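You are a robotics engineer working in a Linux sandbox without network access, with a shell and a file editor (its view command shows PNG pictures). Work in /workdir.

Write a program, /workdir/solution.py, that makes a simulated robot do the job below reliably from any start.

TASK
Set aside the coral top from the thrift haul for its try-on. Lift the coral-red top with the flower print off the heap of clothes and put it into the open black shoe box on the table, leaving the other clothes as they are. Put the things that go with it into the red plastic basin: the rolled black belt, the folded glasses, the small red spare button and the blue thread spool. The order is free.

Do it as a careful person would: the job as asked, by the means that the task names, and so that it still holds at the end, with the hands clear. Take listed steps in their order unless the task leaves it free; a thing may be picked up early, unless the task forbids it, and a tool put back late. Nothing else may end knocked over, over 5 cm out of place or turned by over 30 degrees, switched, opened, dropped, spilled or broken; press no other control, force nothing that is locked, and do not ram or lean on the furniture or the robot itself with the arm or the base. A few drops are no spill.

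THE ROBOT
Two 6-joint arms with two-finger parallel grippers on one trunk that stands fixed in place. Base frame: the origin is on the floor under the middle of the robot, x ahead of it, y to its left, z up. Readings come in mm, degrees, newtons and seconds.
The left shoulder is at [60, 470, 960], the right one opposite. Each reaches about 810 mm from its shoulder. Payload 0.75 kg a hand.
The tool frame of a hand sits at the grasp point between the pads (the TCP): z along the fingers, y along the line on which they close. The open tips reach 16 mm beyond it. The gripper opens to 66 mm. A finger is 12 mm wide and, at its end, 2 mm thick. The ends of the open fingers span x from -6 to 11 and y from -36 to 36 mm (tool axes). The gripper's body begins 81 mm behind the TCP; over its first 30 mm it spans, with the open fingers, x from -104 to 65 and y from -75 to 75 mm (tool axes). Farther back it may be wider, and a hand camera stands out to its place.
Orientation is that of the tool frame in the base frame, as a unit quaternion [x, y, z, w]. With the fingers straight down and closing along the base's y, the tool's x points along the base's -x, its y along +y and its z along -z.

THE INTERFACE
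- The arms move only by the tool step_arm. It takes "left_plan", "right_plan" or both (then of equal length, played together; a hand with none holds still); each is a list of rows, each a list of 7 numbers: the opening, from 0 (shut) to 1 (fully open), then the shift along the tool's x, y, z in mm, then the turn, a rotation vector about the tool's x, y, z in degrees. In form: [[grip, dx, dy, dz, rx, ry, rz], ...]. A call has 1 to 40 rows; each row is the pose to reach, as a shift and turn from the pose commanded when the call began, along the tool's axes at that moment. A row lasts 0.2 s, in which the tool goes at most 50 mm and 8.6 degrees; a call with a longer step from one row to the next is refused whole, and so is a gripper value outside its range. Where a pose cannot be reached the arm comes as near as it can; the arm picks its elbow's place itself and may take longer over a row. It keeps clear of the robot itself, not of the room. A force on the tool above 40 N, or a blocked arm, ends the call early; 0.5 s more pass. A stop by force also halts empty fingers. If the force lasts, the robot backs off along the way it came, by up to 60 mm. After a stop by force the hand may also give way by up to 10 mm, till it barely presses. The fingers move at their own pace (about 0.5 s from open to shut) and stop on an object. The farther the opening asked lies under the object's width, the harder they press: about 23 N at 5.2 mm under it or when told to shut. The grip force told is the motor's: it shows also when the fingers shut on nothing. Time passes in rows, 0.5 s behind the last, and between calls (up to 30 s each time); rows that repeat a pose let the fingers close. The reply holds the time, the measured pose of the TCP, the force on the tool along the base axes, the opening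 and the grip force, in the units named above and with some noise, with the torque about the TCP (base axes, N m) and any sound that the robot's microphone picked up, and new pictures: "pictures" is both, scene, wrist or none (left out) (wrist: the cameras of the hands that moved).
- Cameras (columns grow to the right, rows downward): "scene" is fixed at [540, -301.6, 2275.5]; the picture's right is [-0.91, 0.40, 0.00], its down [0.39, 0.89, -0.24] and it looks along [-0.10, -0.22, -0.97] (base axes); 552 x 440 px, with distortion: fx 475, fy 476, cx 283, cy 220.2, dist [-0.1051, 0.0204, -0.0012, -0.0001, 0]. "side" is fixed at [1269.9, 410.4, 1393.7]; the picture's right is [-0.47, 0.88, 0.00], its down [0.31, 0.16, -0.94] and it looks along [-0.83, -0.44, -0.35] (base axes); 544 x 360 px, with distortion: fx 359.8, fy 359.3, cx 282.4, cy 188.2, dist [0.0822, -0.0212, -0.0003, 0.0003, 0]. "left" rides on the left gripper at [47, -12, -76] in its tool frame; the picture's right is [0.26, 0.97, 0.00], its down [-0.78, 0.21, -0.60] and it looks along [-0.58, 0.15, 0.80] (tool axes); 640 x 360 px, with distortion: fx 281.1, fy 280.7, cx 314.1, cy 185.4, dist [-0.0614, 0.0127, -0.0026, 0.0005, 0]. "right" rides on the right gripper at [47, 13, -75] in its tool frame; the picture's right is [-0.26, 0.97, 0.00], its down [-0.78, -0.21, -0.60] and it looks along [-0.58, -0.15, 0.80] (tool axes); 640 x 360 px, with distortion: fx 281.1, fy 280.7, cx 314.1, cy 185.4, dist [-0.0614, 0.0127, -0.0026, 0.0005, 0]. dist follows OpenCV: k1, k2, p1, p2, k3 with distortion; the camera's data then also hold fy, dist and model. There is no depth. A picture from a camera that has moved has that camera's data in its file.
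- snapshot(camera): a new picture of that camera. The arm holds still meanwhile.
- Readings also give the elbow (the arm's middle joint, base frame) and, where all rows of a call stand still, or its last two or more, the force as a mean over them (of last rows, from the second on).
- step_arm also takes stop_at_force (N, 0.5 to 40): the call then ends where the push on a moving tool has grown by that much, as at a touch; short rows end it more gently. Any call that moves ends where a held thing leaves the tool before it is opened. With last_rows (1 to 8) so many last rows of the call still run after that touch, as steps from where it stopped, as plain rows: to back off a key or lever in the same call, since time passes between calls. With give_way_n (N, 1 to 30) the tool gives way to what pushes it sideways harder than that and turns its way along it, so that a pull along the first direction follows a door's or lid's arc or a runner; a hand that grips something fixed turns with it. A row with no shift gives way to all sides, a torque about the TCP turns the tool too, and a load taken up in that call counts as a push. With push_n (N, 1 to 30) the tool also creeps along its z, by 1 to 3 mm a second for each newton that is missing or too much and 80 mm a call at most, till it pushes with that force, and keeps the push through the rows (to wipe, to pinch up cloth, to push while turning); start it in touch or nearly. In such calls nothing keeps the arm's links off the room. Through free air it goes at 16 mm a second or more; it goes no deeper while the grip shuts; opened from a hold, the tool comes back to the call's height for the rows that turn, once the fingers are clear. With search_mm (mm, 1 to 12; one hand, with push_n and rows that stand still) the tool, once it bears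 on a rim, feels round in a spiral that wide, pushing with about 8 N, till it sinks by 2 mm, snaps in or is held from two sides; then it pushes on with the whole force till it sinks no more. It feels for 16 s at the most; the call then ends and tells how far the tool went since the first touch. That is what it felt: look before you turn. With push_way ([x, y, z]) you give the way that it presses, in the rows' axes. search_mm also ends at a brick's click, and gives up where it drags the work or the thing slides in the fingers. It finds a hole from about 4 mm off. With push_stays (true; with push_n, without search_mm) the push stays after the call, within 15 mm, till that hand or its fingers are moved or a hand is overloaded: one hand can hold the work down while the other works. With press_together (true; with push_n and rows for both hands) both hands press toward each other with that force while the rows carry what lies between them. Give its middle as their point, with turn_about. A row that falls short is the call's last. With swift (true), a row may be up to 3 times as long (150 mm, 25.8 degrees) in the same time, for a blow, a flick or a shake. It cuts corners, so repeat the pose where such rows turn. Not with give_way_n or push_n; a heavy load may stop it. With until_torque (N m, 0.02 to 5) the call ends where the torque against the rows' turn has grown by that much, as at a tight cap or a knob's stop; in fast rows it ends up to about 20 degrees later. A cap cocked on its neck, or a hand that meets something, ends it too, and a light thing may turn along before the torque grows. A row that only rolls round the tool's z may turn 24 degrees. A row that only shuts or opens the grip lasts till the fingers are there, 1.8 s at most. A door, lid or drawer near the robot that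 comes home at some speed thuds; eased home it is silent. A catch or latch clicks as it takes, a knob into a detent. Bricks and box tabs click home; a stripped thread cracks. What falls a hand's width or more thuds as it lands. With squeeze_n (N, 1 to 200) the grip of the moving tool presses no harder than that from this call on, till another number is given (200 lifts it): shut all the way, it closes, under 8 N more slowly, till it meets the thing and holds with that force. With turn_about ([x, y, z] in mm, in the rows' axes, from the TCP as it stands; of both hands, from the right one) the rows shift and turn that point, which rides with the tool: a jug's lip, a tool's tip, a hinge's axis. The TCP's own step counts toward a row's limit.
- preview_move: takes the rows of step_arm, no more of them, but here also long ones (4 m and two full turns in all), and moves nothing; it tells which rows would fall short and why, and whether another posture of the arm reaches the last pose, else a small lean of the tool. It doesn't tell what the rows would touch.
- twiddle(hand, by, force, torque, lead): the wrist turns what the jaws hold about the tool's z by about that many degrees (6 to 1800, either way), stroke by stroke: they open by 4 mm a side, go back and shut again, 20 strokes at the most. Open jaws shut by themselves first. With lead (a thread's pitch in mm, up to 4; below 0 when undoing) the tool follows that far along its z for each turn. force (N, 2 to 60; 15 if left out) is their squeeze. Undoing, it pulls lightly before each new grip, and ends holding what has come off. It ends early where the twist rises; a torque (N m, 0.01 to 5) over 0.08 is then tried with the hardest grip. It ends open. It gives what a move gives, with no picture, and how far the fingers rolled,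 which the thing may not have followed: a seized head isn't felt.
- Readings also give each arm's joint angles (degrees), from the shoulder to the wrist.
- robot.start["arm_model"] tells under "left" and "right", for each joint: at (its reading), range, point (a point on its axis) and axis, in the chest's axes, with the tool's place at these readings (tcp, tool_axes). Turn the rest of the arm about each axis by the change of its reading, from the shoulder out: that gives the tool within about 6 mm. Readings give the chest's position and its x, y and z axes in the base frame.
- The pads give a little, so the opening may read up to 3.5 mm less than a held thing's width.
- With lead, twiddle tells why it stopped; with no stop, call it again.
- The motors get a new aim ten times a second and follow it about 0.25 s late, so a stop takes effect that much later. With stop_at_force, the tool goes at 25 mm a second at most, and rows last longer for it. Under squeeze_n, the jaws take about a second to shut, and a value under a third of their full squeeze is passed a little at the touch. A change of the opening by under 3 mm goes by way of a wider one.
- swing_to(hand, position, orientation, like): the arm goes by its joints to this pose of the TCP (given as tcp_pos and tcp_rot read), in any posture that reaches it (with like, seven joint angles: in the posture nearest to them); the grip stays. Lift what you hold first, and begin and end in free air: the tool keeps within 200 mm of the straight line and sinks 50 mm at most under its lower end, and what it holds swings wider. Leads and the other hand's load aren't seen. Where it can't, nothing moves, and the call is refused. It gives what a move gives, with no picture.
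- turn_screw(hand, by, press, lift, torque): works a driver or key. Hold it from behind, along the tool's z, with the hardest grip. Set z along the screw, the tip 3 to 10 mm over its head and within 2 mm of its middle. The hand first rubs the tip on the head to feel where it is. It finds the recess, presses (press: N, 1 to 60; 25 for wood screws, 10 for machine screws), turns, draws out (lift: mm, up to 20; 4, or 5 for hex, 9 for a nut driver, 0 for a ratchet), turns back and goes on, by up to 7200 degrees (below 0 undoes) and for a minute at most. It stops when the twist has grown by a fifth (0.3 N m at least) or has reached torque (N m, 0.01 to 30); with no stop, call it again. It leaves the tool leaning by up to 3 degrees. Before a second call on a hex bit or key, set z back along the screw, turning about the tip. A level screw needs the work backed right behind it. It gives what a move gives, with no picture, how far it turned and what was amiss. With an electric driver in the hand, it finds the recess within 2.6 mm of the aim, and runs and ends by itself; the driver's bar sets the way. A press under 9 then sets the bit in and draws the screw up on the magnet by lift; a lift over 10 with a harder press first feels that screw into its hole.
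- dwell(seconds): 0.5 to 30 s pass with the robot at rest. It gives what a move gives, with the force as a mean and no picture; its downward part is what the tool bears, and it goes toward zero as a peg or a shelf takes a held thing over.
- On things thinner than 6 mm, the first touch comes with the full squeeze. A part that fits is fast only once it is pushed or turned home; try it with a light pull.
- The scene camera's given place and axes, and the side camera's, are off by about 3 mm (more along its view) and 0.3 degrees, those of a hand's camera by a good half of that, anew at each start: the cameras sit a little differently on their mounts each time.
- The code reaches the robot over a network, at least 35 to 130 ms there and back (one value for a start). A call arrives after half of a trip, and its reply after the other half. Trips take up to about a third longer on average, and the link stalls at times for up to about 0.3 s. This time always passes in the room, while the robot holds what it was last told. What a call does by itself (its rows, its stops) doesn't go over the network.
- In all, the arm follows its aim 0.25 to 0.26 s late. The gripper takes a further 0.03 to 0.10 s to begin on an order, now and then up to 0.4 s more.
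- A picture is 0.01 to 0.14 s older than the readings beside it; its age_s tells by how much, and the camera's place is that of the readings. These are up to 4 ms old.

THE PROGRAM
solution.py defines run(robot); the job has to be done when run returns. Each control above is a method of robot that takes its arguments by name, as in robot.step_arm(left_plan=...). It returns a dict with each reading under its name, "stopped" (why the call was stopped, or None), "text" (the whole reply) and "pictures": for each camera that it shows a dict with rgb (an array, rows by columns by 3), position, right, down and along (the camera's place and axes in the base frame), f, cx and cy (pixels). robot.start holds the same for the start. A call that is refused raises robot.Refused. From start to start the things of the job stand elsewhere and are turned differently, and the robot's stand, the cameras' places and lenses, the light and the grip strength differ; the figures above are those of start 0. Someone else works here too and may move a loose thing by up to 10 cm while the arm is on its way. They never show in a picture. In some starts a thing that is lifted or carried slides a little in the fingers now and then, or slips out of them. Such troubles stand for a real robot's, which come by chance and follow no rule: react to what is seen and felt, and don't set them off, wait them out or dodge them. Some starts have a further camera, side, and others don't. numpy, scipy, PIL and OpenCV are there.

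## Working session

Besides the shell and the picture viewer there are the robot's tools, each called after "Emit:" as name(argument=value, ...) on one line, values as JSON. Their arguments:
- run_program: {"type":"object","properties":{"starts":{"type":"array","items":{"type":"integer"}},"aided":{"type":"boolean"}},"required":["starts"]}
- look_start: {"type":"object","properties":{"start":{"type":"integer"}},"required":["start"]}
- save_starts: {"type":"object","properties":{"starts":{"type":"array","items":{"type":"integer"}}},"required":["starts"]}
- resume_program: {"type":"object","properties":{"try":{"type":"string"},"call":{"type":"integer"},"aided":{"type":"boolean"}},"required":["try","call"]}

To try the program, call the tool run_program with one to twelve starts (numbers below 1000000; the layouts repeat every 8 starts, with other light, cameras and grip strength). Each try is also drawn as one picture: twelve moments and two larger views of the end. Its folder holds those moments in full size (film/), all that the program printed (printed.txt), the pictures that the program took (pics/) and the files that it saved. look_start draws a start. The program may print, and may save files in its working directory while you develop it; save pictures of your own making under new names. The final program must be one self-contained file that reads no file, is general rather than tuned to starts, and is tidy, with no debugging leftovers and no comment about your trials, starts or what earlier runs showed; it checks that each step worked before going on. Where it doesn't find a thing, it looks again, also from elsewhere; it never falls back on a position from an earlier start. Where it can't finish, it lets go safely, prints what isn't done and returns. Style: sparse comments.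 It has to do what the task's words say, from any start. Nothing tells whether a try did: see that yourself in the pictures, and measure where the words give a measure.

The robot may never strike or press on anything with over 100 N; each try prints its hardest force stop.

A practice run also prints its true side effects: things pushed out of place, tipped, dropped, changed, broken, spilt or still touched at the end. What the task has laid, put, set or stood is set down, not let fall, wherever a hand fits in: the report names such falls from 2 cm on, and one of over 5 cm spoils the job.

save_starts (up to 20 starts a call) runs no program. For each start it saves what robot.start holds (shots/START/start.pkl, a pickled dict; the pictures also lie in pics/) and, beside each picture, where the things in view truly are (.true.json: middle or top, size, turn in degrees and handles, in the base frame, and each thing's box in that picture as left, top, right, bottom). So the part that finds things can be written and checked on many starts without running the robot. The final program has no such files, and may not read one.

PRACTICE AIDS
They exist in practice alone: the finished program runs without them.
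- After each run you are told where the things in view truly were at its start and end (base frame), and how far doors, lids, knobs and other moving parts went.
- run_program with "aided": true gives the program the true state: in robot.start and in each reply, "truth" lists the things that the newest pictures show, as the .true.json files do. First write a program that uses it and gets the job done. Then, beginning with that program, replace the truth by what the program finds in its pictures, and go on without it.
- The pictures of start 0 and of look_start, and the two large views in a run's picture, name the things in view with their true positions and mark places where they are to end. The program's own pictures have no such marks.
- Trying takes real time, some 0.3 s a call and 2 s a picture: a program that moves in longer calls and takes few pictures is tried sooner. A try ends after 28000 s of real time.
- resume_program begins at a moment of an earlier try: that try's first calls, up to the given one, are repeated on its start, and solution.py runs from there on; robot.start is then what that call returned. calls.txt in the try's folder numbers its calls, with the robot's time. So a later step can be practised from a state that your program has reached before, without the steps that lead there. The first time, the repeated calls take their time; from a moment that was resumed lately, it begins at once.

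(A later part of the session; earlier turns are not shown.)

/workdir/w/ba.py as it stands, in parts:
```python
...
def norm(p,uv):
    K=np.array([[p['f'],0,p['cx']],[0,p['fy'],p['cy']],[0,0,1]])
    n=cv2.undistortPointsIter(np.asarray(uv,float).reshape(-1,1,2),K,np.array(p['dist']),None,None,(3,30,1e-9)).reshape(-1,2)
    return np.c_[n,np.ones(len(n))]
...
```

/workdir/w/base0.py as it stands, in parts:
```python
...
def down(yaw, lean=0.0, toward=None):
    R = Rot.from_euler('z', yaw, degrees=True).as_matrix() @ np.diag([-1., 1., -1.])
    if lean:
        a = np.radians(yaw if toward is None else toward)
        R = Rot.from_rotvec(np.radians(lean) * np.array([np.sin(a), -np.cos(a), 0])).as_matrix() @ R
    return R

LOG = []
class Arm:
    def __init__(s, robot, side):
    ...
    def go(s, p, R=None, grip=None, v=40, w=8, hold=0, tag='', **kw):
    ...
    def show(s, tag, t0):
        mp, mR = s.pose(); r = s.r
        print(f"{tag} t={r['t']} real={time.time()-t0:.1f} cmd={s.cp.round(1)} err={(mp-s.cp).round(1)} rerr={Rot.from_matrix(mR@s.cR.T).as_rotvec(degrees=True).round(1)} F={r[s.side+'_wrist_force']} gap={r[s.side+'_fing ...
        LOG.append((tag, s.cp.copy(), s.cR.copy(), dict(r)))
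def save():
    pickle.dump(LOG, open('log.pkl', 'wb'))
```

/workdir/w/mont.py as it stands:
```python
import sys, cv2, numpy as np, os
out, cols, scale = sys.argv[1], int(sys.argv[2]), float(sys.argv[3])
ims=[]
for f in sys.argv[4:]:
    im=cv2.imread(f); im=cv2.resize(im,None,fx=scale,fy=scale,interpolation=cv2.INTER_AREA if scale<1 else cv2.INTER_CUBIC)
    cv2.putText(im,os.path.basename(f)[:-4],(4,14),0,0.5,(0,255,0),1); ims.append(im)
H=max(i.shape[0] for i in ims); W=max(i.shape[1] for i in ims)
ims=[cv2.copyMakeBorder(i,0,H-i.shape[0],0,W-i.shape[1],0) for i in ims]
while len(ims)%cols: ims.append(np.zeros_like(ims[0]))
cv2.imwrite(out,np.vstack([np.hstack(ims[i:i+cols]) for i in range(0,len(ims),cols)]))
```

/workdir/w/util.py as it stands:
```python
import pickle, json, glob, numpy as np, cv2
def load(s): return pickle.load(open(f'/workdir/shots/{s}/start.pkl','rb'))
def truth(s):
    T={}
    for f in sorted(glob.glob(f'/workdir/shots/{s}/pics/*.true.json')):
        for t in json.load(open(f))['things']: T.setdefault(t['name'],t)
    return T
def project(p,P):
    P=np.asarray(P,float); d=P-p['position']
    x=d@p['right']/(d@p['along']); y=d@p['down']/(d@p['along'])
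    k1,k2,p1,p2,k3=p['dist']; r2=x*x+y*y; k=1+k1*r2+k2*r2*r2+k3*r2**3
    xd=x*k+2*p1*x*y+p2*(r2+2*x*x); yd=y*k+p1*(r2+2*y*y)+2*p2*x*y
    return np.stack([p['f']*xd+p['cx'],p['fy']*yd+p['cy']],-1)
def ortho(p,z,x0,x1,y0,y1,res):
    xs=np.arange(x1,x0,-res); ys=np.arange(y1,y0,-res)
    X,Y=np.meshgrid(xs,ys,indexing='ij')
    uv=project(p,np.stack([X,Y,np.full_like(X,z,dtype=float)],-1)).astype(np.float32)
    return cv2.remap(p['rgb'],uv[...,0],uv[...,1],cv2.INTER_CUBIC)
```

```bash
cd /workdir; cat > w/e2.py <<'E'
import sys; sys.path.insert(0,'/workdir/w')
from util import *
from scipy.spatial.transform import Rotation as Rot
np.set_printoptions(suppress=True,linewidth=200)
def fk(m,q):
    R=np.eye(3); t=np.zeros(3); ax=[]; pt=[]
    for i in range(7):
        a=np.array(m['axis'][i]); p=np.array(m['point'][i])
        if i==2: continue
        a=a/np.linalg.norm(a); ax.append(R@a); pt.append(R@p+t)
        Q=Rot.from_rotvec(a*(q[i]-m['at'][i]),degrees=True).as_matrix()
        t=R@(p-Q@p)+t; R=R@Q
    return R@m['tcp']+t+[0,0,960],R@np.array(m['tool_axes']).T,np.array(ax),np.array(pt)+[0,0,960]
for run,s in(('004_start1',1),('004_start7',7),('004_start12',12)):
    L=pickle.load(open(f'runs/{run}/log.pkl','rb')); X=pickle.load(open(f'runs/{run}/X.pkl','rb'))
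    side=list(L[0][3]['pictures'])[0]; m=load(s)['arm_model'][side]; A=[];B=[];e=[]
    for (tag,cp,cR,r),x in zip(L,X):
        p,R,ax,pt=fk(m,r[side+'_joint angles']); e.append(np.abs(p-r[side+'_tcp_pos']).max())
        A.append(ax.T); B.append(np.radians(np.cross(ax,p-pt)).T)
    A=np.array(A);B=np.array(B)
    dq=np.linalg.lstsq(A.reshape(-1,6),X[:,:3].ravel(),rcond=1e-3)[0]
    print(run,'fk err',max(e),'rot only dq',dq.round(2),'rms',(A@dq-X[:,:3]).std(0).round(2))
    dq=np.linalg.lstsq(np.r_[A.reshape(-1,6)*4,B.reshape(-1,6)],np.r_[X[:,:3].ravel()*4,X[:,3:].ravel()],rcond=None)[0]
    print('   both dq',dq.round(2),'rms',np.sqrt(((A@dq-X[:,:3])**2).mean(0)).round(2),np.sqrt(((B@dq-X[:,3:])**2).mean(0)).round(2), 'pos std',X[:,3:].std(0).round(2))
    print((B@dq-X[:,3:]).round(1).T)
E
python3 w/e2.py
```

```text
004_start1 fk err 0.8713465332664327 rot only dq [  1.23  16.21  16.21   1.36 -28.56   1.92] rms [0.24 0.27 0.18]
   both dq [ 0.09  2.97 -4.29  1.28  5.11  1.1 ] rms [0.26 0.29 0.17] [1.08 1.39 2.  ] pos std [0.84 1.03 1.13]
[[ 0.8 -1.   0.1 -0.5 -0.3  0.6  0.3 -0.1 -0.  -1.6 -0.9 -1.   0.3 -0.2 -1.1  1.5 -3. ]
 [ 0.5 -0.5  0.7 -1.8  0.1 -0.3  0.6  3.9  0.5  0.4  0.3 -1.  -1.7 -0.6 -1.3  0.4 -2.5]
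 [ 4.7  1.5  4.   0.9  1.  -0.6 -1.   0.5 -0.4 -0.9 -3.1 -1.3 -1.3 -2.2 -1.3  0.3 -1.6]]
004_start7 fk err 0.6113902411445906 rot only dq [-0.34  0.38  0.38  4.62  0.38 -2.33] rms [0.15 0.41 0.16]
   both dq [-1.99  0.13 -0.57  4.57  1.62 -3.97] rms [0.18 0.42 0.16] [1.54 1.85 1.76] pos std [1.66 1.23 1.82]
[[ 1.3  0.2  1.9  0.1  0.2  0.   0.4 -0.7 -0.  -1.5 -1.3 -0.2 -0.8 -3.   0.2  1.1  4.4]
 [ 4.5  0.8  1.2  1.   0.5  0.  -1.1  2.8 -0.2 -3.7 -1.2 -1.5  0.9  1.4 -1.5 -1.3 -1. ]
 [-0.  -0.4 -1.2 -1.  -0.  -0.1 -0.1 -2.  -0.1  0.   0.1 -0.2  0.  -0.5 -0.7  0.6  6.7]]
004_start12 fk err 0.7228912223324642 rot only dq [ 0.34 -0.06 -0.06 -1.67 -0.05  2.55] rms [0.16 0.1  0.15]
   both dq [ 0.91 -0.09 -0.12 -1.64  0.04  3.11] rms [0.17 0.1  0.15] [0.67 0.93 0.73] pos std [0.41 0.63 0.71]
[[-1.1 -1.3 -0.3 -1.  -0.1  0.2  0.6 -0.5  0.2  0.7 -0.   0.5  0.7  0.5  0.6  0.9 -0.5]
 [ 2.3  1.4  1.   1.1  0.1  0.  -0.7  0.6 -0.1 -1.1 -1.4 -0.6 -0.4  0.1 -0.5 -0.7 -0. ]
 [-0.6 -0.3 -2.2 -0.  -0.5  0.2 -0.  -0.5 -0.2  0.2  0.2  0.5  0.7  1.2  0.4 -0.4  0.8]]
```

```bash
cd /workdir; python3 - <<'E'
s=open('w/base0.py').read()
s=s.replace('''        print(f"{tag} t=''','''        print(file=OUT, flush=True, end=chr(10), *[f"{tag} t=''').replace('''stop={r['stopped']}")''','''stop={r['stopped']}"])''')
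s=s.replace("LOG = []","LOG = []\nOUT = open('out.txt','w')")
s+='''
def top(r):
    for t in r.get('truth', []):
        if t['name'].startswith('coral'): print('   TOP', t['centre'], t['corners'], t['top_z'], t['lies_open'], file=OUT, flush=True)
'''
open('w/base0.py','w').write(s)
E
cat w/base0.py > solution.py; cat >> solution.py <<'E'
def run(robot):
    a = Arm(robot, 'right')
    a.go([300,-750,1050], down(-50))
    a.go([60,-950,1000], down(-90,10))
    a.go([50,-1060,940], down(-90,15), hold=2, pictures='wrist')
    a.go([50,-1065,890], down(-90,15), v=15, hold=2, pictures='wrist')
    a.go([50,-1068,860], down(-90,15), v=10, hold=2, pictures='both'); top(a.r)
    a.go([50,-1068,860], down(-90,15), grip=0, hold=4, pictures='wrist')
    a.go([50,-1060,940], down(-90,20), v=20, hold=2, pictures='both'); top(a.r)
    a.go([50,-1030,1050], down(-90,30), v=20, hold=2, pictures='both'); top(a.r)
    robot.snapshot(camera='side')
    a.go([50,-1000,1200], down(-90,45), v=20, hold=2, pictures='both'); top(a.r)
    robot.snapshot(camera='side')
    a.go([200,-850,1250], down(-70,45), v=20, hold=2, pictures='both'); top(a.r)
    robot.snapshot(camera='side')
    save()
E
```

```text
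(no output)
```

Emit:
run_program(starts=[0], aided=true)

```text
start 0: the program ran to its end; ended at 26 s after 13 calls; force stops 0; side effects: none; picture: runs/005_start0/film.png
truly, at the start (base frame, mm): rolled belt middle [618.0, -369.0, 779.0], turned -38.0 degrees; red plastic basin middle [573.0, -743.0, 798.0], turned -135.0 degrees; folded glasses middle [542.0, -523.0, 781.0], turned -128.0 degrees; button middle [659.0, -653.0, 762.0], turned 99.0 degrees; thread spool middle [674.0, -583.0, 781.0], turned -72.0 degrees; coral print fleece top middle [44.0, -1079.0, 850.0], its own corners (two of the hem, then the upper outer ends) [[209.0, -1053.0, 842.0], [213.0, -1072.0, 830.0], [159.0, -1101.0, 851.0], [155.0, -1085.0, 853.0]], the middle of its top edge [48.0, -1196.0, 816.0], 33% lying open; shoe box middle [334.0, -714.0, 820.0], turned -136.0 degrees
truly, at the end (base frame, mm): rolled belt middle [618.0, -369.0, 779.0], turned -38.0 degrees; red plastic basin middle [573.0, -743.0, 798.0], turned -135.0 degrees; folded glasses middle [542.0, -523.0, 781.0], turned -128.0 degrees; button middle [659.0, -653.0, 762.0], turned 99.0 degrees; thread spool middle [674.0, -583.0, 781.0], turned -72.0 degrees; coral print fleece top middle [41.0, -1082.0, 848.0], its own corners (two of the hem, then the upper outer ends) [[202.0, -1051.0, 846.0], [207.0, -1070.0, 833.0], [154.0, -1102.0, 849.0], [151.0, -1087.0, 851.0]], the middle of its top edge [46.0, -1199.0, 813.0], 32% lying open; shoe box middle [335.0, -713.0, 821.0], turned -136.0 degrees
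```

```bash
cd /workdir/runs/005_start0; cut -c1-190 out.txt; cd pics; ls *.png | tr '\n' ' '; python3 /workdir/w/mont.py /workdir/w/a.png 3 0.8 $(ls *_right.png | sed -n 2,7p)
```

```text
 t=2.4 real=3.4 cmd=[ 300. -750. 1050.] err=[-3.   6.4 -2.2] rerr=[1.3 0.1 0.5] F=[-7.5, 10.9, -5.7] gap=66.0 gf=0.0 q=[-49.5, 1.3, 0.0, 90.8, 0.7, 89.0, 0.0] stop=None
 t=4.5 real=2.7 cmd=[  60. -950. 1000.] err=[ 2.2  7.1 -9.8] rerr=[ 1.6 -0.6  0.5] F=[-0.5, 17.3, -3.5] gap=66.0 gf=0.0 q=[-90.0, 17.4, 0.0, 80.4, 0.6, 73.8, -0.6] stop=None
 t=6.3 real=4.3 cmd=[   50. -1060.   940.] err=[  2.6   5.8 -13.2] rerr=[ 1.6 -0.9 -0. ] F=[0.5, 26.3, -4.5] gap=66.0 gf=0.1 q=[-91.1, 40.3, 0.0, 55.2, 1.1, 71.1, -1.2] stop=None
 t=8.1 real=32.7 cmd=[   50. -1065.   890.] err=[ 1.5  2.  -6.3] rerr=[ 1.  -0.8 -0.2] F=[-0.5, -6.8, 7.4] gap=66.0 gf=0.1 q=[-91.1, 43.6, 0.0, 57.6, 1.1, 64.7, -1.2] stop=None
 t=9.8 real=83.4 cmd=[   50. -1068.   860.] err=[2.4 0.9 2.8] rerr=[ 0.1 -0.8 -0.2] F=[-0.1, -0.7, 12.5] gap=65.8 gf=0.0 q=[-91.1, 45.3, 0.0, 58.8, 1.1, 61.1, -1.2] stop=None
   TOP [44.0, -1082.0, 840.0] [[83.0, -1224.0, 839.0], [213.0, -1073.0, 827.0], [28.0, -933.0, 840.0], [-90.0, -1085.0, 849.0]] 873.0 0.32
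 t=16.2 real=112.0 cmd=[   50. -1068.   860.] err=[2.8 0.2 0.3] rerr=[-0.  -0.9 -0.2] F=[0.9, 2.5, 9.4] gap=0.9 gf=0.8 q=[-91.1, 45.5, 0.0, 58.9, 1.3, 60.7, -1.3] stop=None
 t=18.2 real=48.4 cmd=[   50. -1060.   940.] err=[  2.9   1.4 -30.7] rerr=[ 2.9 -0.8 -0.1] F=[0.3, -25.4, -1.8] gap=0.5 gf=0.0 q=[-91.1, 39.0, 0.0, 61.6, 1.2, 62.3, -1.3] stop=None
   TOP [41.0, -1082.0, 848.0] [[82.0, -1226.0, 837.0], [207.0, -1070.0, 833.0], [24.0, -928.0, 841.0], [-93.0, -1087.0, 854.0]] 876.0 0.32
 t=20.4 real=16.2 cmd=[   50. -1030.  1050.] err=[  1.9  -2.4 -26.5] rerr=[ 2.8 -0.7  0. ] F=[1.5, -21.6, 4.0] gap=0.5 gf=0.0 q=[-91.3, 22.9, 0.0, 69.5, 1.5, 60.5, -1.5] stop=None
   TOP [41.0, -1082.0, 848.0] [[82.0, -1226.0, 837.0], [207.0, -1070.0, 833.0], [24.0, -928.0, 841.0], [-93.0, -1087.0, 854.0]] 876.0 0.32
 t=23.0 real=5.6 cmd=[   50. -1000.  1200.] err=[ -0.7  -7.3 -30.5] rerr=[ 3.5 -0.9  0.1] F=[1.0, 1.8, -9.9] gap=0.5 gf=0.1 q=[-91.9, 10.9, 0.0, 64.5, 2.3, 63.2, -2.0] stop=None
   TOP [41.0, -1082.0, 848.0] [[82.0, -1226.0, 837.0], [207.0, -1070.0, 833.0], [24.0, -928.0, 841.0], [-93.0, -1087.0, 854.0]] 876.0 0.32
 t=26.2 real=6.7 cmd=[ 200. -850. 1250.] err=[ -2.1  -9.8 -10.4] rerr=[ 1.7 -0.3  0. ] F=[2.7, -10.7, 6.0] gap=0.5 gf=0.1 q=[-71.2, -11.1, 0.0, 77.8, 1.5, 69.8, -0.8] stop=None
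   TOP [41.0, -1082.0, 848.0] [[82.0, -1226.0, 837.0], [207.0, -1070.0, 833.0], [24.0, -928.0, 841.0], [-93.0, -1087.0, 854.0]] 876.0 0.32
000_left.png 000_right.png 000_scene.png 000_side.png 003_right.png 005_right.png 006_right.png 006_scene.png 007_right.png 009_right.png 009_scene.png 010_right.png 010_scene.png 011_side.png 012_right.png 012_scene.png 013_side.png 014_right.png 014_scene.png 015_side.png 
```

View /workdir/w/a.png

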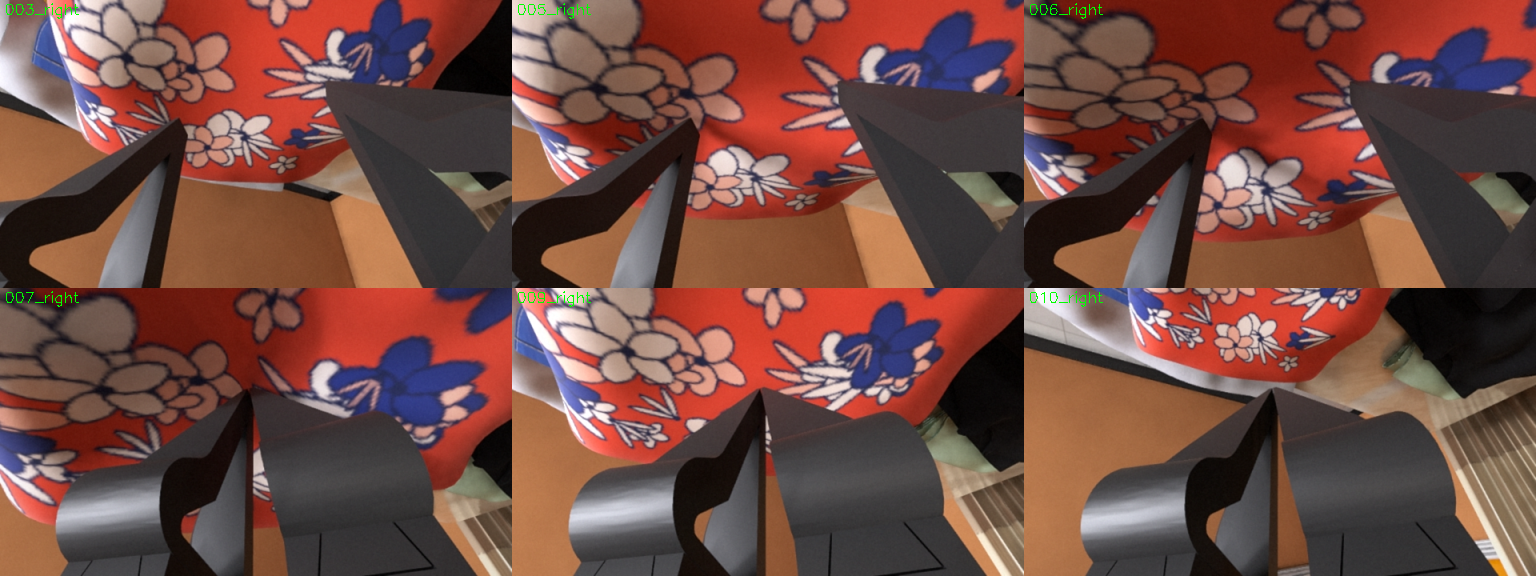

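```bash
cd /workdir; cat w/base0.py > solution.py; cat >> solution.py <<'E'
def run(robot):
    a = Arm(robot, 'right')
    def rl(R, d): return R @ Rot.from_euler('z', d, degrees=True).as_matrix()
    a.go([300,-750,1050], down(-50))
    a.go([60,-930,960], down(-90,0), hold=1, pictures='wrist')
    a.go([40,-900,910], down(-93,20), hold=1, pictures='wrist')
    a.go([30,-870,890], down(-94,45), hold=1, pictures='wrist')
    a.go([-60,-900,890], down(-70,45), hold=1, pictures='wrist')
    a.go([-100,-930,880], down(-45,45), hold=1, pictures='wrist')
    a.go([-60,-930,960], down(-60,20))
    a.go([160,-900,930], down(-110,30), hold=1, pictures='wrist')
    a.go([180,-910,900], down(-130,45), hold=1, pictures='wrist')
    a.go([180,-910,1000], down(-90,0))
    a.go([60,-980,1020], down(-90,-10), hold=1, pictures='wrist')
    save()
E
```

```text
(no output)
```

Emit:
run_program(starts=[0])

```text
start 0: the program ran to its end; ended at 17 s after 11 calls; force stops 0; side effects: none; picture: runs/006_start0/film.png
truly, at the start (base frame, mm): rolled belt middle [618.0, -369.0, 779.0], turned -38.0 degrees; red plastic basin middle [573.0, -743.0, 798.0], turned -135.0 degrees; folded glasses middle [542.0, -523.0, 781.0], turned -128.0 degrees; button middle [659.0, -653.0, 762.0], turned 99.0 degrees; thread spool middle [674.0, -583.0, 781.0], turned -72.0 degrees; coral print fleece top middle [44.0, -1079.0, 850.0], its own corners (two of the hem, then the upper outer ends) [[209.0, -1053.0, 842.0], [213.0, -1072.0, 830.0], [159.0, -1101.0, 851.0], [155.0, -1085.0, 853.0]], the middle of its top edge [48.0, -1196.0, 816.0], 33% lying open; shoe box middle [334.0, -714.0, 820.0], turned -136.0 degrees
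truly, at the end (base frame, mm): rolled belt middle [618.0, -369.0, 779.0], turned -38.0 degrees; red plastic basin middle [573.0, -743.0, 798.0], turned -135.0 degrees; folded glasses middle [542.0, -523.0, 781.0], turned -128.0 degrees; button middle [659.0, -653.0, 762.0], turned 99.0 degrees; thread spool middle [674.0, -583.0, 781.0], turned -72.0 degrees; coral print fleece top middle [44.0, -1079.0, 850.0], its own corners (two of the hem, then the upper outer ends) [[209.0, -1053.0, 842.0], [213.0, -1072.0, 830.0], [159.0, -1101.0, 851.0], [155.0, -1085.0, 853.0]], the middle of its top edge [48.0, -1196.0, 816.0], 33% lying open; shoe box middle [334.0, -714.0, 820.0], turned -136.0 degrees; yellow halter top middle [8.0, -962.0, 792.0], its own corners [[-45.0, -864.0, 631.0], [-77.0, -890.0, 631.0], [17.0, -1167.0, 821.0], [202.0, -1009.0, 844.0]], 99% lying open; denim shorts middle [55.0, -1053.0, 822.0], its own corners (two of the hem, then the upper outer ends) [[-135.0, -1038.0, 790.0], [-136.0, -1032.0, 791.0], [112.0, -924.0, 805.0], [113.0, -925.0, 799.0]], the middle of its top edge [223.0, -1043.0, 801.0], 51% lying open; light blue jeans middle [57.0, -966.0, 762.0], its own corners (two of the hem, then the upper outer ends) [[-122.0, -983.0, 627.0], [-144.0, -965.0, 640.0], [-104.0, -944.0, 768.0], [-104.0, -946.0, 774.0]], the middle of its top edge [-68.0, -1131.0, 767.0], 30% lying open; taupe knitted tank middle [62.0, -1090.0, 804.0], its own corners (two of the hem, then the upper outer ends) [[-110.0, -1104.0, 780.0], [-112.0, -1117.0, 794.0], [-55.0, -1129.0, 804.0], [-56.0, -1114.0, 807.0]], the middle of its top edge [57.0, -1201.0, 823.0], 34% lying open; navy vest top middle [-2.0, -1072.0, 772.0], its own corners (two of the hem,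 then the upper outer ends) [[-186.0, -997.0, 684.0], [-26.0, -1289.0, 709.0], [-51.0, -1263.0, 762.0], [-175.0, -1000.0, 746.0]], the middle of its top edge [-99.0, -1120.0, 770.0], 58% lying open; white sleeveless blouse middle [-9.0, -1093.0, 778.0], its own corners (two of the hem, then the upper outer ends) [[251.0, -1085.0, 761.0], [-32.0, -861.0, 719.0], [-22.0, -888.0, 784.0], [196.0, -1071.0, 771.0]], the middle of its top edge [69.0, -996.0, 789.0], 56% lying open; black fleece shorts middle [275.0, -990.0, 796.0], its own corners (two of the hem, then the upper outer ends) [[220.0, -767.0, 762.0], [225.0, -768.0, 770.0], [449.0, -1077.0, 798.0], [445.0, -1076.0, 773.0]], the middle of its top edge [341.0, -1204.0, 802.0], 43% lying open
```

```bash
cd /workdir/runs/006_start0; cut -c1-100 out.txt; cd pics; python3 /workdir/w/mont.py /workdir/w/a.png 3 1 $(ls *_right.png | sed -n 2,12p)
```

```text
 t=2.4 real=3.6 cmd=[ 300. -750. 1050.] err=[-3.   6.4 -2.2] rerr=[1.3 0.1 0.5] F=[-7.5, 10.9, -5.7]
 t=4.7 real=4.4 cmd=[  60. -930.  960.] err=[ 2.5  6.3 -9.6] rerr=[ 1.5 -0.7  0.3] F=[0.1, 18.2, -2.
 t=6.1 real=2.7 cmd=[  40. -900.  910.] err=[  2.    3.9 -17.2] rerr=[ 2.5 -1.   0.1] F=[0.7, -16.2,
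 t=7.9 real=3.1 cmd=[  30. -870.  890.] err=[  2.8   2.4 -13.7] rerr=[ 2.2 -0.6 -0.3] F=[-1.1, -14.6
 t=8.9 real=2.1 cmd=[ -60. -900.  890.] err=[ 89.9  32.1 -13.1] rerr=[  2.   -0.5 -23.3] F=[0.3, -10
 t=10.7 real=3.3 cmd=[-100. -930.  880.] err=[82.1 52.3 -8.2] rerr=[  1.3  -0.9 -23.5] F=[6.3, 10.2,
 t=12.3 real=1.5 cmd=[ -60. -930.  960.] err=[ 75.3  36.6 -15. ] rerr=[  2.   -0.7 -23.4] F=[0.2, 9.
 t=13.2 real=2.4 cmd=[ 160. -900.  930.] err=[-112.8   -4.    17.6] rerr=[ 9.3 -4.6 19.5] F=[-1.1, 5
 t=14.0 real=1.8 cmd=[ 180. -910.  900.] err=[-133.3    3.9   48.5] rerr=[ 22.2 -11.1  39.4] F=[-1.5
 t=15.8 real=1.7 cmd=[ 180. -910. 1000.] err=[-137.9  -23.4   10.2] rerr=[ 9.  -8.8 27. ] F=[0.9, 24
 t=16.6 real=1.7 cmd=[  60. -980. 1020.] err=[-19.   44.8 -10.3] rerr=[ -0.6 -10.8  26.2] F=[1.7, 25
```

View /workdir/w/a.png

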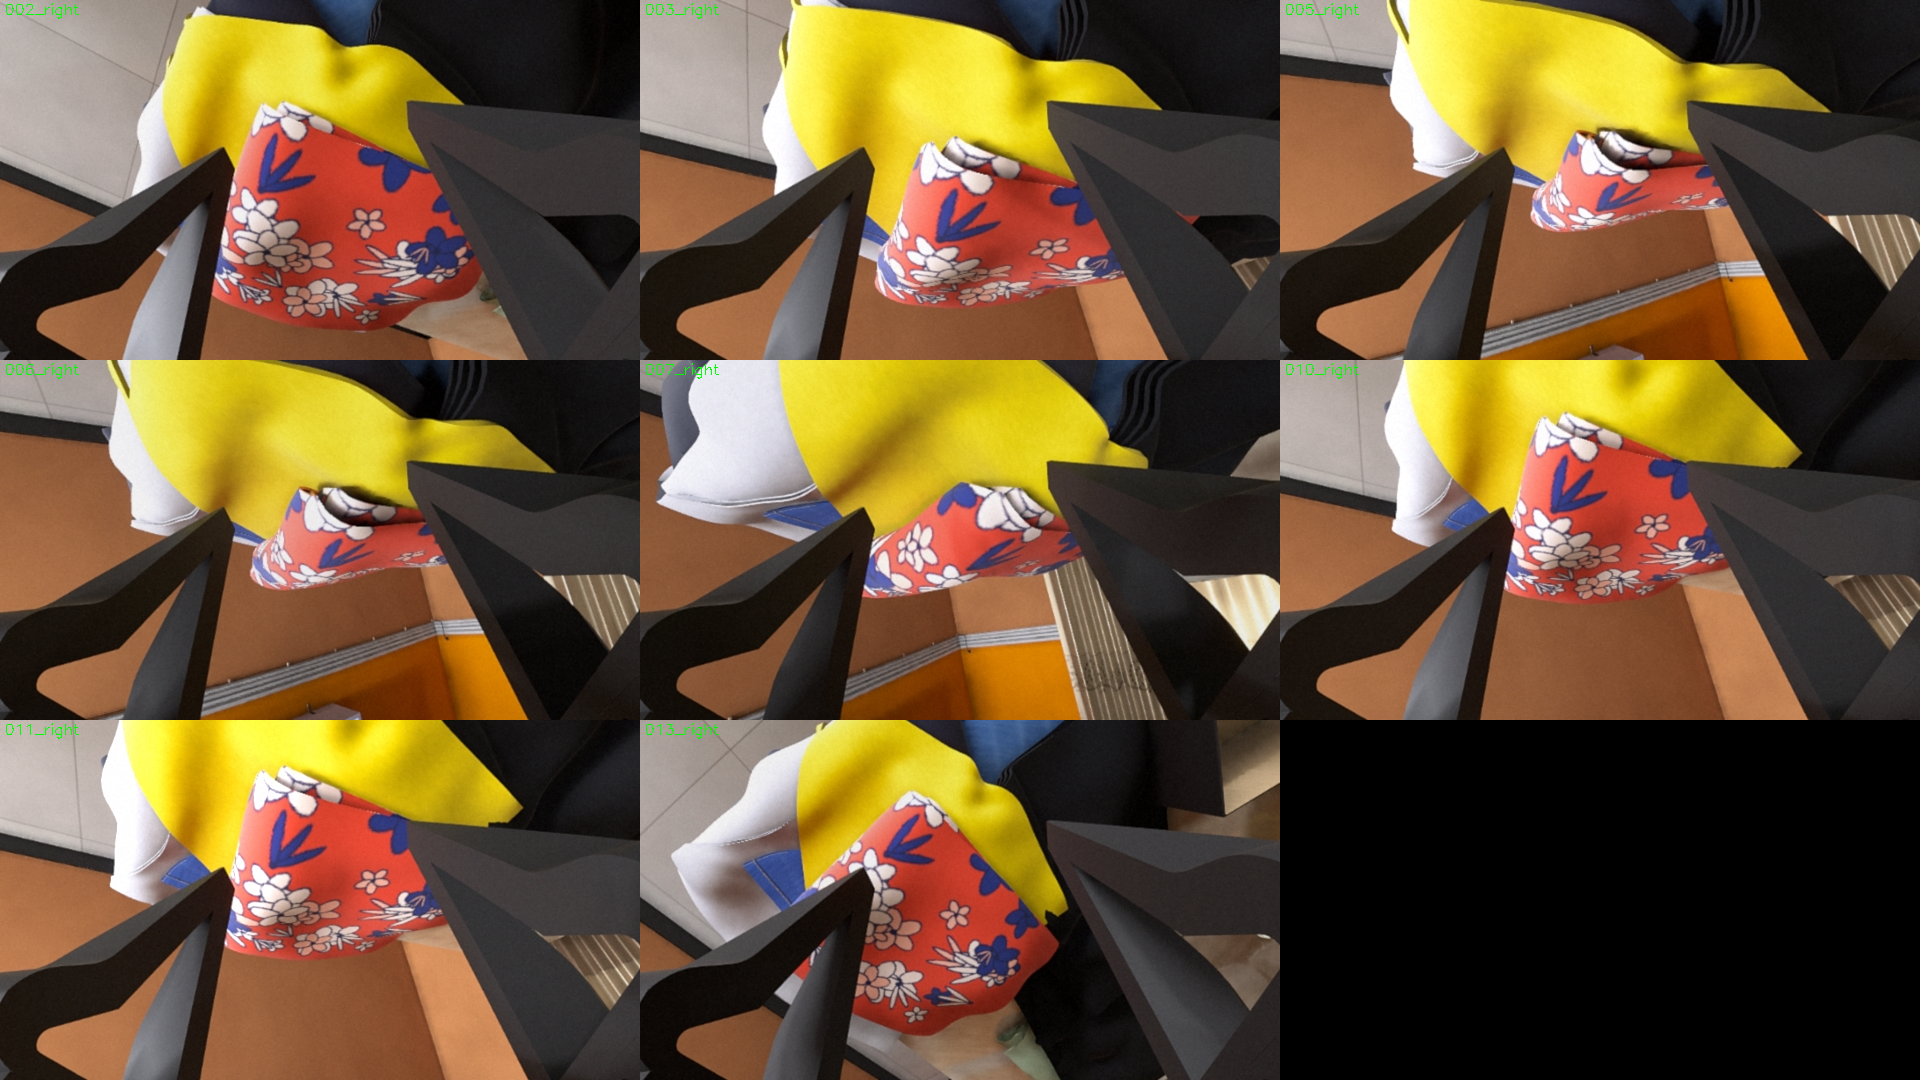

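```bash
cd /workdir; cat > w/e3.py <<'E'
import sys; sys.path.insert(0,'/workdir/w')
from util import *
from scipy.spatial.transform import Rotation as Rot
np.set_printoptions(suppress=True,linewidth=200)
exec(open('w/e2.py').read().split('for run,s in')[0].split('np.set_printoptions(suppress=True,linewidth=200)')[1])
L=pickle.load(open('runs/006_start0/log.pkl','rb'))
for l in L[3:6]: print(l[3]['stopped'],l[3]['right_joint angles'],l[3]['text'].split('\n')[-2:])
def ik(m,q,P,Rr):
    q=np.array(q,float); idx=[0,1,3,4,5,6]
    for _ in range(10):
        p,R,ax,pt=fk(m,q); J=np.r_[np.cross(ax,p-pt).T,ax.T]
        q[idx]+=np.degrees(np.linalg.solve(J,np.r_[P-p,Rot.from_matrix(Rr@R.T).as_rotvec()]))
    return q
for run,s in(('004_start1',1),('004_start7',7)):
    L=pickle.load(open(f'runs/{run}/log.pkl','rb')); side=list(L[0][3]['pictures'])[0]; m=load(s)['arm_model'][side]; last=np.array(m['at'])
    for tag,cp,cR,r in L:
        q=np.array(r[side+'_joint angles']); qc=ik(m,q,cp,cR)
        print(f'{tag:18s}',(qc-last)[[0,1,3,4,5,6]].round(0),'err',(q-qc)[[0,1,3,4,5,6]].round(1)); last=qc
E
python3 w/e3.py
```

```text
None [-94.1, 2.9, 0.0, 138.3, -4.4, -4.0, 4.8] ['chest position: [-0.0, 0.2, 959.9]', 'chest axes: [[1.0, 0.0, 0.0], [0.0, 1.0, 0.0], [0.0, 0.0, 1.0]]']
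None [-95.3, 2.9, 0.0, 138.3, -23.4, -4.7, 22.4] ['chest position: [-0.0, 0.2, 959.9]', 'chest axes: [[1.0, 0.0, 0.0], [0.0, 1.0, 0.0], [0.0, 0.0, 1.0]]']
None [-115.3, 10.8, 0.0, 128.9, -101.6, -32.2, 66.9] ['chest position: [-0.0, 0.2, 959.9]', 'chest axes: [[1.0, 0.0, 0.0], [0.0, 1.0, 0.0], [0.0, 0.0, 1.0]]']
417,0,1020,0,0     [-39.  25.  -1.  -0. -25. -13.] err [-0.1 -0.3  0.6  0.4  0.3 -0.4]
477,0,1000,0,0     [ -0.  13. -15.   0.   2.  -0.] err [ 0.  -0.3  1.   0.4 -0.6 -0.3]
477,8,1000,0,0     [-8.  0. -0. -0.  0. -0.] err [-0.1  0.2  0.3  0.6  0.1 -0.4]
477,0,1000,0,0     [ 8. -0.  0. -0. -0.  0.] err [-0.2 -0.   0.5  0.4  0.  -0.2]
477,0,940,0,0      [ -0.   2.   9.  -0. -11.   0.] err [-0.1 -0.  -0.6  0.4  0.5 -0.2]
477,0,900,0,0      [-0.  2.  4. -0. -7.  0.] err [-0.1  0.1 -0.8  0.5  0.6 -0.2]
477,0,860,0,0      [-0.  3.  3. -0. -6.  0.] err [-0.1  0.  -0.7  0.5  0.6 -0.2]
417,0,880,-10,0    [ 0. -6.  6.  0.  9. -0.] err [-0.1  2.  -0.4  0.6 -0.6 -0.1]
477,0,900,0,0      [ -0.   3. -10.  -0.  -3.   0.] err [ 0.   0.1  0.3  0.5  0.4 -0.1]
517,0,900,0,45     [  0.   8. -14.  -0.   6. -45.] err [ 0.   0.   0.4  0.6 -0.3  0.1]
517,0,900,0,90     [ -0.  -0.   0.  -0.  -0. -45.] err [ 0.   0.1  0.2  0.5 -0.1 -0.1]
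517,0,900,0,0      [-0.  0. -0.  0.  0. 90.] err [ 0.   0.3 -0.   0.7  0.  -0.6]
517,0,900,0,-45    [-0.  0. -0.  0. -0. 45.] err [-0.   0.3  0.   0.7  0.2 -0.6]
517,0,900,0,-90    [-0. -0.  0.  0. -0. 45.] err [-0.   0.3 -0.1  0.6  0.2 -0.3]
517,0,900,0,0      [  0.   0.  -0.  -0.   0. -90.] err [-0.1  0.3 -0.2  0.3  0.3  0. ]
477,0,900,15,0     [  0. -17.  30.  -0. -28.   0.] err [-0.2  2.2 -0.6  0.7  0.6 -0.4]
517,0,950,-10,0    [ -0.  25. -53.   0.  53.  -0.] err [ 0.   0.4  0.   0.5  0.1 -0.1]
477,0,1020,0,0     [-14.  46. -41.   0.  -6.  -8.] err [-0.2 -0.  -0.1  0.1  0.4 -0.3]
537,0,1000,0,0     [ -0.  17. -25.   0.   8.  -0.] err [-0.3 -0.2  0.1  0.1  0.3 -0.3]
537,8,1000,0,0     [ 8.  0. -0.  0.  0.  0.] err [-0.3  0.1  0.5  0.2 -0.1 -0.1]
537,0,1000,0,0     [-8. -0.  0. -0. -0. -0.] err [ 0.   0.8 -1.3  0.   0.9 -0.2]
537,0,940,0,0      [  0.  -1.  14.  -0. -13.   0.] err [ 0.   2.4 -1.4  0.1  1.3 -0.1]
537,0,900,0,0      [ 0.  1.  6. -0. -7.  0.] err [ 0.   1.4 -0.8  0.1  0.9 -0.1]
537,0,860,0,0      [ 0.  2.  4. -0. -6.  0.] err [-0.1 -0.1 -0.6  0.1  0.7 -0.1]
477,0,880,-10,0    [ 0. -7.  9.  0.  8. -0.] err [-0.1  2.1  0.3  0.3 -0.5 -0.1]
537,0,900,0,0      [ -0.   4. -13.  -0.  -2.   0.] err [-0.2 -0.1  0.3  0.2  0.6 -0.2]
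577,0,900,0,45     [ -0.  13. -24.   0.  11.  45.] err [-0.2  0.3 -0.1  0.2  0.3 -0.3]
577,0,900,0,90     [-0. -0.  0.  0. -0. 45.] err [-0.1  0.5 -0.7  0.2  0.5 -0.3]
577,0,900,0,0      [  0.   0.  -0.  -0.   0. -90.] err [-0.1  1.  -1.3  0.1  0.9  0.3]
577,0,900,0,-45    [  0.  -0.   0.  -0.  -0. -45.] err [-0.1  1.  -1.5  0.2  1.   0.2]
577,0,900,0,-90    [  0.  -0.   0.  -0.  -0. -45.] err [-0.1  1.1 -2.   0.2  1.5  0.3]
577,0,900,0,0      [-0.  0. -0.  0.  0. 90.] err [-0.1  1.2 -0.6  0.2  0.4 -0.5]
537,0,900,15,0     [  0. -24.  45.  -0. -36.   0.] err [ 0.   2.7 -1.   0.3  0.9 -0.2]
577,0,950,-10,0    [ -0.   6. -16.   0.  35.  -0.] err [ -0.1  22.9 -45.4   0.2  17.    0. ]
```

```bash
cd /workdir; cat w/base0.py > solution.py; cat >> solution.py <<'E'
def rl(R, d): return R @ Rot.from_euler('z', d, degrees=True).as_matrix()
def run(robot):
    a = Arm(robot, 'right')
    x0 = robot.start['right_tcp_pos'][0]
    mode = 0 if abs(x0-318.5)<2 else 1 if abs(x0-332.7)<2 else 2
    print('mode', mode, time.time())
    c2 = np.array([26,-926,840.]); e = np.array([-0.596,-0.803,0]); n = np.array([0.803,-0.596,0]); Z = np.array([0,0,1.])
    a.go([300,-750,1050], down(-50))
    a.go([60,-900,1000], down(-90,10))
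    if mode == 0:
        G = c2 + 55*e + 14*n
        R = rl(down(-97, 10), 30)
        a.go(G + 110*Z, R, hold=1, pictures='wrist')
        a.go(G + 62*Z, R, hold=1, pictures='wrist')
        a.go(G - 5*Z, R, v=22, pictures='wrist')
        a.go(G - 5*Z, R, grip=0.02, pictures='wrist')
    elif mode == 1:
        d = np.array([0.04,-1,0]); R = rl(down(-92, 62), -90); 
        a.go([45,-860,950], rl(down(-92, 10), -90)); a.go([30,-870,930], R)
        G = np.array([24,-950,858.])
        a.go(G - 55*d + 25*Z, R, hold=1, pictures='wrist')
        a.go(G - 55*d - 8*Z, R, pictures='wrist')
        a.go(G - 5*Z, R, v=20, pictures='wrist')
        a.go(G - 5*Z, R, grip=0.02, pictures='wrist')
    else:
        G = c2 + 70*e + 70*n; R = rl(down(-92, 10), 35)
        a.go(G + 110*Z, R, hold=1, pictures='wrist')
        a.go(G + 62*Z, R, hold=1, pictures='wrist')
        a.go(G + 20*Z, R, v=22)
        a.r = robot.step_arm(right_plan=[[1,0,0,0,0,0,0]]*4+[[0.02,0,0,0,0,0,0]], push_n=12, pictures='wrist'); a.show('pinch', time.time())
    a.go(a.cp + 130*Z, v=33, pictures='both'); top(a.r)
    a.go(a.cp + 200*Z + [0,50,0], v=40, pictures='both'); top(a.r)
    robot.snapshot(camera='side')
    print(time.time())
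    save()
E
```

```text
(no output)
```

Emit:
run_program(starts=[0,8,16], aided=true)

```text
start 0: the program ran to its end; ended at 14 s after 9 calls; force stops 0; side effects: top coral is still touched; picture: runs/007_start0/film.png
truly, at the start (base frame, mm): rolled belt middle [618.0, -369.0, 779.0], turned -38.0 degrees; red plastic basin middle [573.0, -743.0, 798.0], turned -135.0 degrees; folded glasses middle [542.0, -523.0, 781.0], turned -128.0 degrees; button middle [659.0, -653.0, 762.0], turned 99.0 degrees; thread spool middle [674.0, -583.0, 781.0], turned -72.0 degrees; coral print fleece top middle [44.0, -1079.0, 850.0], its own corners (two of the hem, then the upper outer ends) [[209.0, -1053.0, 842.0], [213.0, -1072.0, 830.0], [159.0, -1101.0, 851.0], [155.0, -1085.0, 853.0]], the middle of its top edge [48.0, -1196.0, 816.0], 33% lying open; shoe box middle [334.0, -714.0, 820.0], turned -136.0 degrees
truly, at the end (base frame, mm): rolled belt middle [618.0, -369.0, 779.0], turned -38.0 degrees; red plastic basin middle [573.0, -743.0, 798.0], turned -135.0 degrees; folded glasses middle [542.0, -523.0, 781.0], turned -128.0 degrees; button middle [659.0, -653.0, 762.0], turned 99.0 degrees; thread spool middle [674.0, -583.0, 781.0], turned -72.0 degrees; coral print fleece top middle [-26.0, -946.0, 1016.0], its own corners (two of the hem, then the upper outer ends) [[72.0, -875.0, 951.0], [55.0, -889.0, 896.0], [21.0, -891.0, 910.0], [24.0, -881.0, 919.0]], the middle of its top edge [-110.0, -944.0, 904.0], 14% lying open; shoe box middle [334.0, -714.0, 820.0], turned -136.0 degrees; yellow halter top middle [4.0, -958.0, 792.0], its own corners [[-45.0, -864.0, 629.0], [-77.0, -891.0, 630.0], [2.0, -1153.0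, 828.0], [195.0, -1004.0, 851.0]], 93% lying open; denim shorts middle [55.0, -1053.0, 824.0], its own corners (two of the hem, then the upper outer ends) [[-135.0, -1038.0, 790.0], [-136.0, -1032.0, 791.0], [111.0, -922.0, 807.0], [112.0, -925.0, 801.0]], the middle of its top edge [222.0, -1043.0, 802.0], 51% lying open; taupe knitted tank middle [62.0, -1090.0, 806.0], its own corners (two of the hem, then the upper outer ends) [[-110.0, -1104.0, 780.0], [-112.0, -1117.0, 794.0], [-55.0, -1130.0, 805.0], [-56.0, -1114.0, 809.0]], the middle of its top edge [53.0, -1199.0, 828.0], 33% lying open; light blue jeans middle [57.0, -966.0, 762.0], its own corners (two of the hem, then the upper outer ends) [[-121.0, -984.0, 627.0], [-143.0, -966.0, 640.0], [-104.0, -944.0, 768.0], [-104.0, -946.0, 774.0]], the middle of its top edge [-68.0, -1131.0, 767.0], 30% lying open; navy vest top middle [-2.0, -1072.0, 772.0], its own corners (two of the hem, then the upper outer ends) [[-185.0, -997.0, 684.0], [-26.0, -1289.0, 709.0], [-51.0, -1263.0, 762.0], [-175.0, -1000.0, 746.0]], the middle of its top edge [-99.0, -1120.0, 770.0], 58% lying open; white sleeveless blouse middle [-10.0, -1093.0, 778.0], its own corners (two of the hem, then the upper outer ends) [[251.0, -1085.0, 761.0], [-32.0, -861.0, 719.0], [-23.0, -888.0, 784.0], [196.0, -1071.0, 771.0]], the middle of its top edge [69.0, -997.0, 789.0], 56% lying open
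mode 0 1798038274.2022014
1798038587.8947933

start 8: the program ran to its end; ended at 17 s after 11 calls; force stops 0; side effects: none; picture: runs/007_start8/film.png
truly, at the start (base frame, mm): rolled belt middle [618.0, -369.0, 779.0], turned -38.0 degrees; red plastic basin middle [573.0, -743.0, 798.0], turned -135.0 degrees; folded glasses middle [542.0, -523.0, 781.0], turned -128.0 degrees; button middle [659.0, -653.0, 762.0], turned 99.0 degrees; thread spool middle [674.0, -583.0, 781.0], turned -72.0 degrees; coral print fleece top middle [44.0, -1079.0, 850.0], its own corners (two of the hem, then the upper outer ends) [[209.0, -1053.0, 842.0], [213.0, -1072.0, 830.0], [159.0, -1101.0, 851.0], [155.0, -1085.0, 853.0]], the middle of its top edge [48.0, -1196.0, 816.0], 33% lying open; shoe box middle [334.0, -714.0, 820.0], turned -136.0 degrees
truly, at the end (base frame, mm): rolled belt middle [618.0, -369.0, 779.0], turned -38.0 degrees; red plastic basin middle [573.0, -743.0, 798.0], turned -135.0 degrees; folded glasses middle [542.0, -523.0, 781.0], turned -128.0 degrees; button middle [659.0, -653.0, 762.0], turned 99.0 degrees; thread spool middle [674.0, -583.0, 781.0], turned -72.0 degrees; coral print fleece top middle [44.0, -1079.0, 850.0], its own corners (two of the hem, then the upper outer ends) [[209.0, -1053.0, 842.0], [213.0, -1072.0, 830.0], [159.0, -1101.0, 851.0], [155.0, -1085.0, 853.0]], the middle of its top edge [48.0, -1196.0, 816.0], 33% lying open; shoe box middle [334.0, -714.0, 820.0], turned -136.0 degrees; yellow halter top middle [8.0, -962.0, 792.0], its own corners [[-45.0, -864.0, 631.0], [-77.0, -890.0, 631.0], [17.0, -1167.0, 821.0], [202.0, -1009.0, 844.0]], 99% lying open; denim shorts middle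 [55.0, -1053.0, 822.0], its own corners (two of the hem, then the upper outer ends) [[-135.0, -1038.0, 790.0], [-136.0, -1032.0, 791.0], [112.0, -924.0, 805.0], [113.0, -925.0, 799.0]], the middle of its top edge [223.0, -1043.0, 801.0], 51% lying open; taupe knitted tank middle [62.0, -1090.0, 804.0], its own corners (two of the hem, then the upper outer ends) [[-110.0, -1104.0, 780.0], [-112.0, -1117.0, 794.0], [-55.0, -1129.0, 804.0], [-56.0, -1114.0, 807.0]], the middle of its top edge [57.0, -1201.0, 823.0], 34% lying open; light blue jeans middle [57.0, -966.0, 762.0], its own corners (two of the hem, then the upper outer ends) [[-122.0, -983.0, 627.0], [-144.0, -965.0, 640.0], [-104.0, -944.0, 768.0], [-104.0, -946.0, 774.0]], the middle of its top edge [-68.0, -1131.0, 767.0], 30% lying open; navy vest top middle [-2.0, -1072.0, 772.0], its own corners (two of the hem, then the upper outer ends) [[-186.0, -997.0, 684.0], [-26.0, -1289.0, 709.0], [-51.0, -1263.0, 762.0], [-175.0, -1000.0, 746.0]], the middle of its top edge [-99.0, -1120.0, 770.0], 58% lying open; white sleeveless blouse middle [-9.0, -1093.0, 778.0], its own corners (two of the hem, then the upper outer ends) [[251.0, -1085.0, 761.0], [-32.0, -861.0, 719.0], [-22.0, -888.0, 784.0], [196.0, -1071.0, 771.0]], the middle of its top edge [69.0, -996.0, 789.0], 56% lying open; black fleece shorts middle [275.0, -990.0, 796.0], its own corners (two of the hem, then the upper outer ends) [[220.0, -767.0, 762.0], [225.0, -768.0, 770.0], [449.0, -1077.0, 798.0], [445.0, -1076.0, 773.0]], the middle of its top edge [341.0, -1204.0, 802.0], 43% lying open
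mode 1 1798038274.523645
1798038317.5192747

start 16: the program ran to its end; ended at 16 s after 9 calls; force stops 0; side effects: none; picture: runs/007_start16/film.png
truly, at the start (base frame, mm): rolled belt middle [618.0, -369.0, 779.0], turned -38.0 degrees; red plastic basin middle [573.0, -743.0, 798.0], turned -135.0 degrees; folded glasses middle [542.0, -523.0, 781.0], turned -128.0 degrees; button middle [659.0, -653.0, 762.0], turned 99.0 degrees; thread spool middle [674.0, -583.0, 781.0], turned -72.0 degrees; coral print fleece top middle [44.0, -1079.0, 850.0], its own corners (two of the hem, then the upper outer ends) [[209.0, -1053.0, 842.0], [213.0, -1072.0, 830.0], [159.0, -1101.0, 851.0], [155.0, -1085.0, 853.0]], the middle of its top edge [48.0, -1196.0, 816.0], 33% lying open; shoe box middle [335.0, -714.0, 820.0], turned -136.0 degrees
truly, at the end (base frame, mm): rolled belt middle [618.0, -369.0, 779.0], turned -38.0 degrees; red plastic basin middle [573.0, -743.0, 798.0], turned -135.0 degrees; folded glasses middle [542.0, -523.0, 781.0], turned -128.0 degrees; button middle [659.0, -653.0, 762.0], turned 99.0 degrees; thread spool middle [674.0, -583.0, 781.0], turned -72.0 degrees; coral print fleece top middle [43.0, -1080.0, 847.0], its own corners (two of the hem, then the upper outer ends) [[200.0, -1038.0, 846.0], [213.0, -1072.0, 830.0], [159.0, -1102.0, 849.0], [156.0, -1088.0, 850.0]], the middle of its top edge [49.0, -1200.0, 816.0], 33% lying open; shoe box middle [335.0, -714.0, 820.0], turned -136.0 degrees; yellow halter top middle [8.0, -964.0, 792.0], its own corners [[-44.0, -863.0, 633.0], [-76.0, -890.0, 632.0], [17.0, -1171.0, 820.0], [202.0, -1009.0, 845.0]], 99% lying open; denim shorts middle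 [57.0, -1056.0, 821.0], its own corners (two of the hem, then the upper outer ends) [[-134.0, -1039.0, 789.0], [-135.0, -1033.0, 791.0], [112.0, -925.0, 808.0], [114.0, -926.0, 802.0]], the middle of its top edge [225.0, -1044.0, 799.0], 51% lying open; taupe knitted tank middle [63.0, -1093.0, 804.0], its own corners (two of the hem, then the upper outer ends) [[-109.0, -1105.0, 780.0], [-111.0, -1119.0, 794.0], [-54.0, -1132.0, 804.0], [-55.0, -1117.0, 807.0]], the middle of its top edge [58.0, -1206.0, 823.0], 35% lying open; light blue jeans middle [58.0, -966.0, 762.0], its own corners (two of the hem, then the upper outer ends) [[-121.0, -983.0, 628.0], [-143.0, -965.0, 640.0], [-104.0, -944.0, 768.0], [-104.0, -946.0, 774.0]], the middle of its top edge [-67.0, -1131.0, 766.0], 30% lying open; navy vest top middle [-2.0, -1072.0, 771.0], its own corners (two of the hem, then the upper outer ends) [[-185.0, -997.0, 684.0], [-25.0, -1289.0, 708.0], [-51.0, -1264.0, 762.0], [-175.0, -1000.0, 746.0]], the middle of its top edge [-99.0, -1120.0, 770.0], 58% lying open; white sleeveless blouse middle [-9.0, -1094.0, 778.0], its own corners (two of the hem, then the upper outer ends) [[252.0, -1085.0, 761.0], [-32.0, -860.0, 721.0], [-21.0, -890.0, 784.0], [197.0, -1073.0, 770.0]], the middle of its top edge [70.0, -999.0, 788.0], 56% lying open; black fleece shorts middle [275.0, -990.0, 795.0], its own corners (two of the hem, then the upper outer ends) [[220.0, -767.0, 762.0], [225.0, -768.0, 770.0], [449.0, -1077.0, 798.0], [446.0, -1076.0, 772.0]], the middle of its top edge [341.0, -1204.0, 802.0], 43% lying open
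mode 2 1798038272.2940106
1798038684.298031
```

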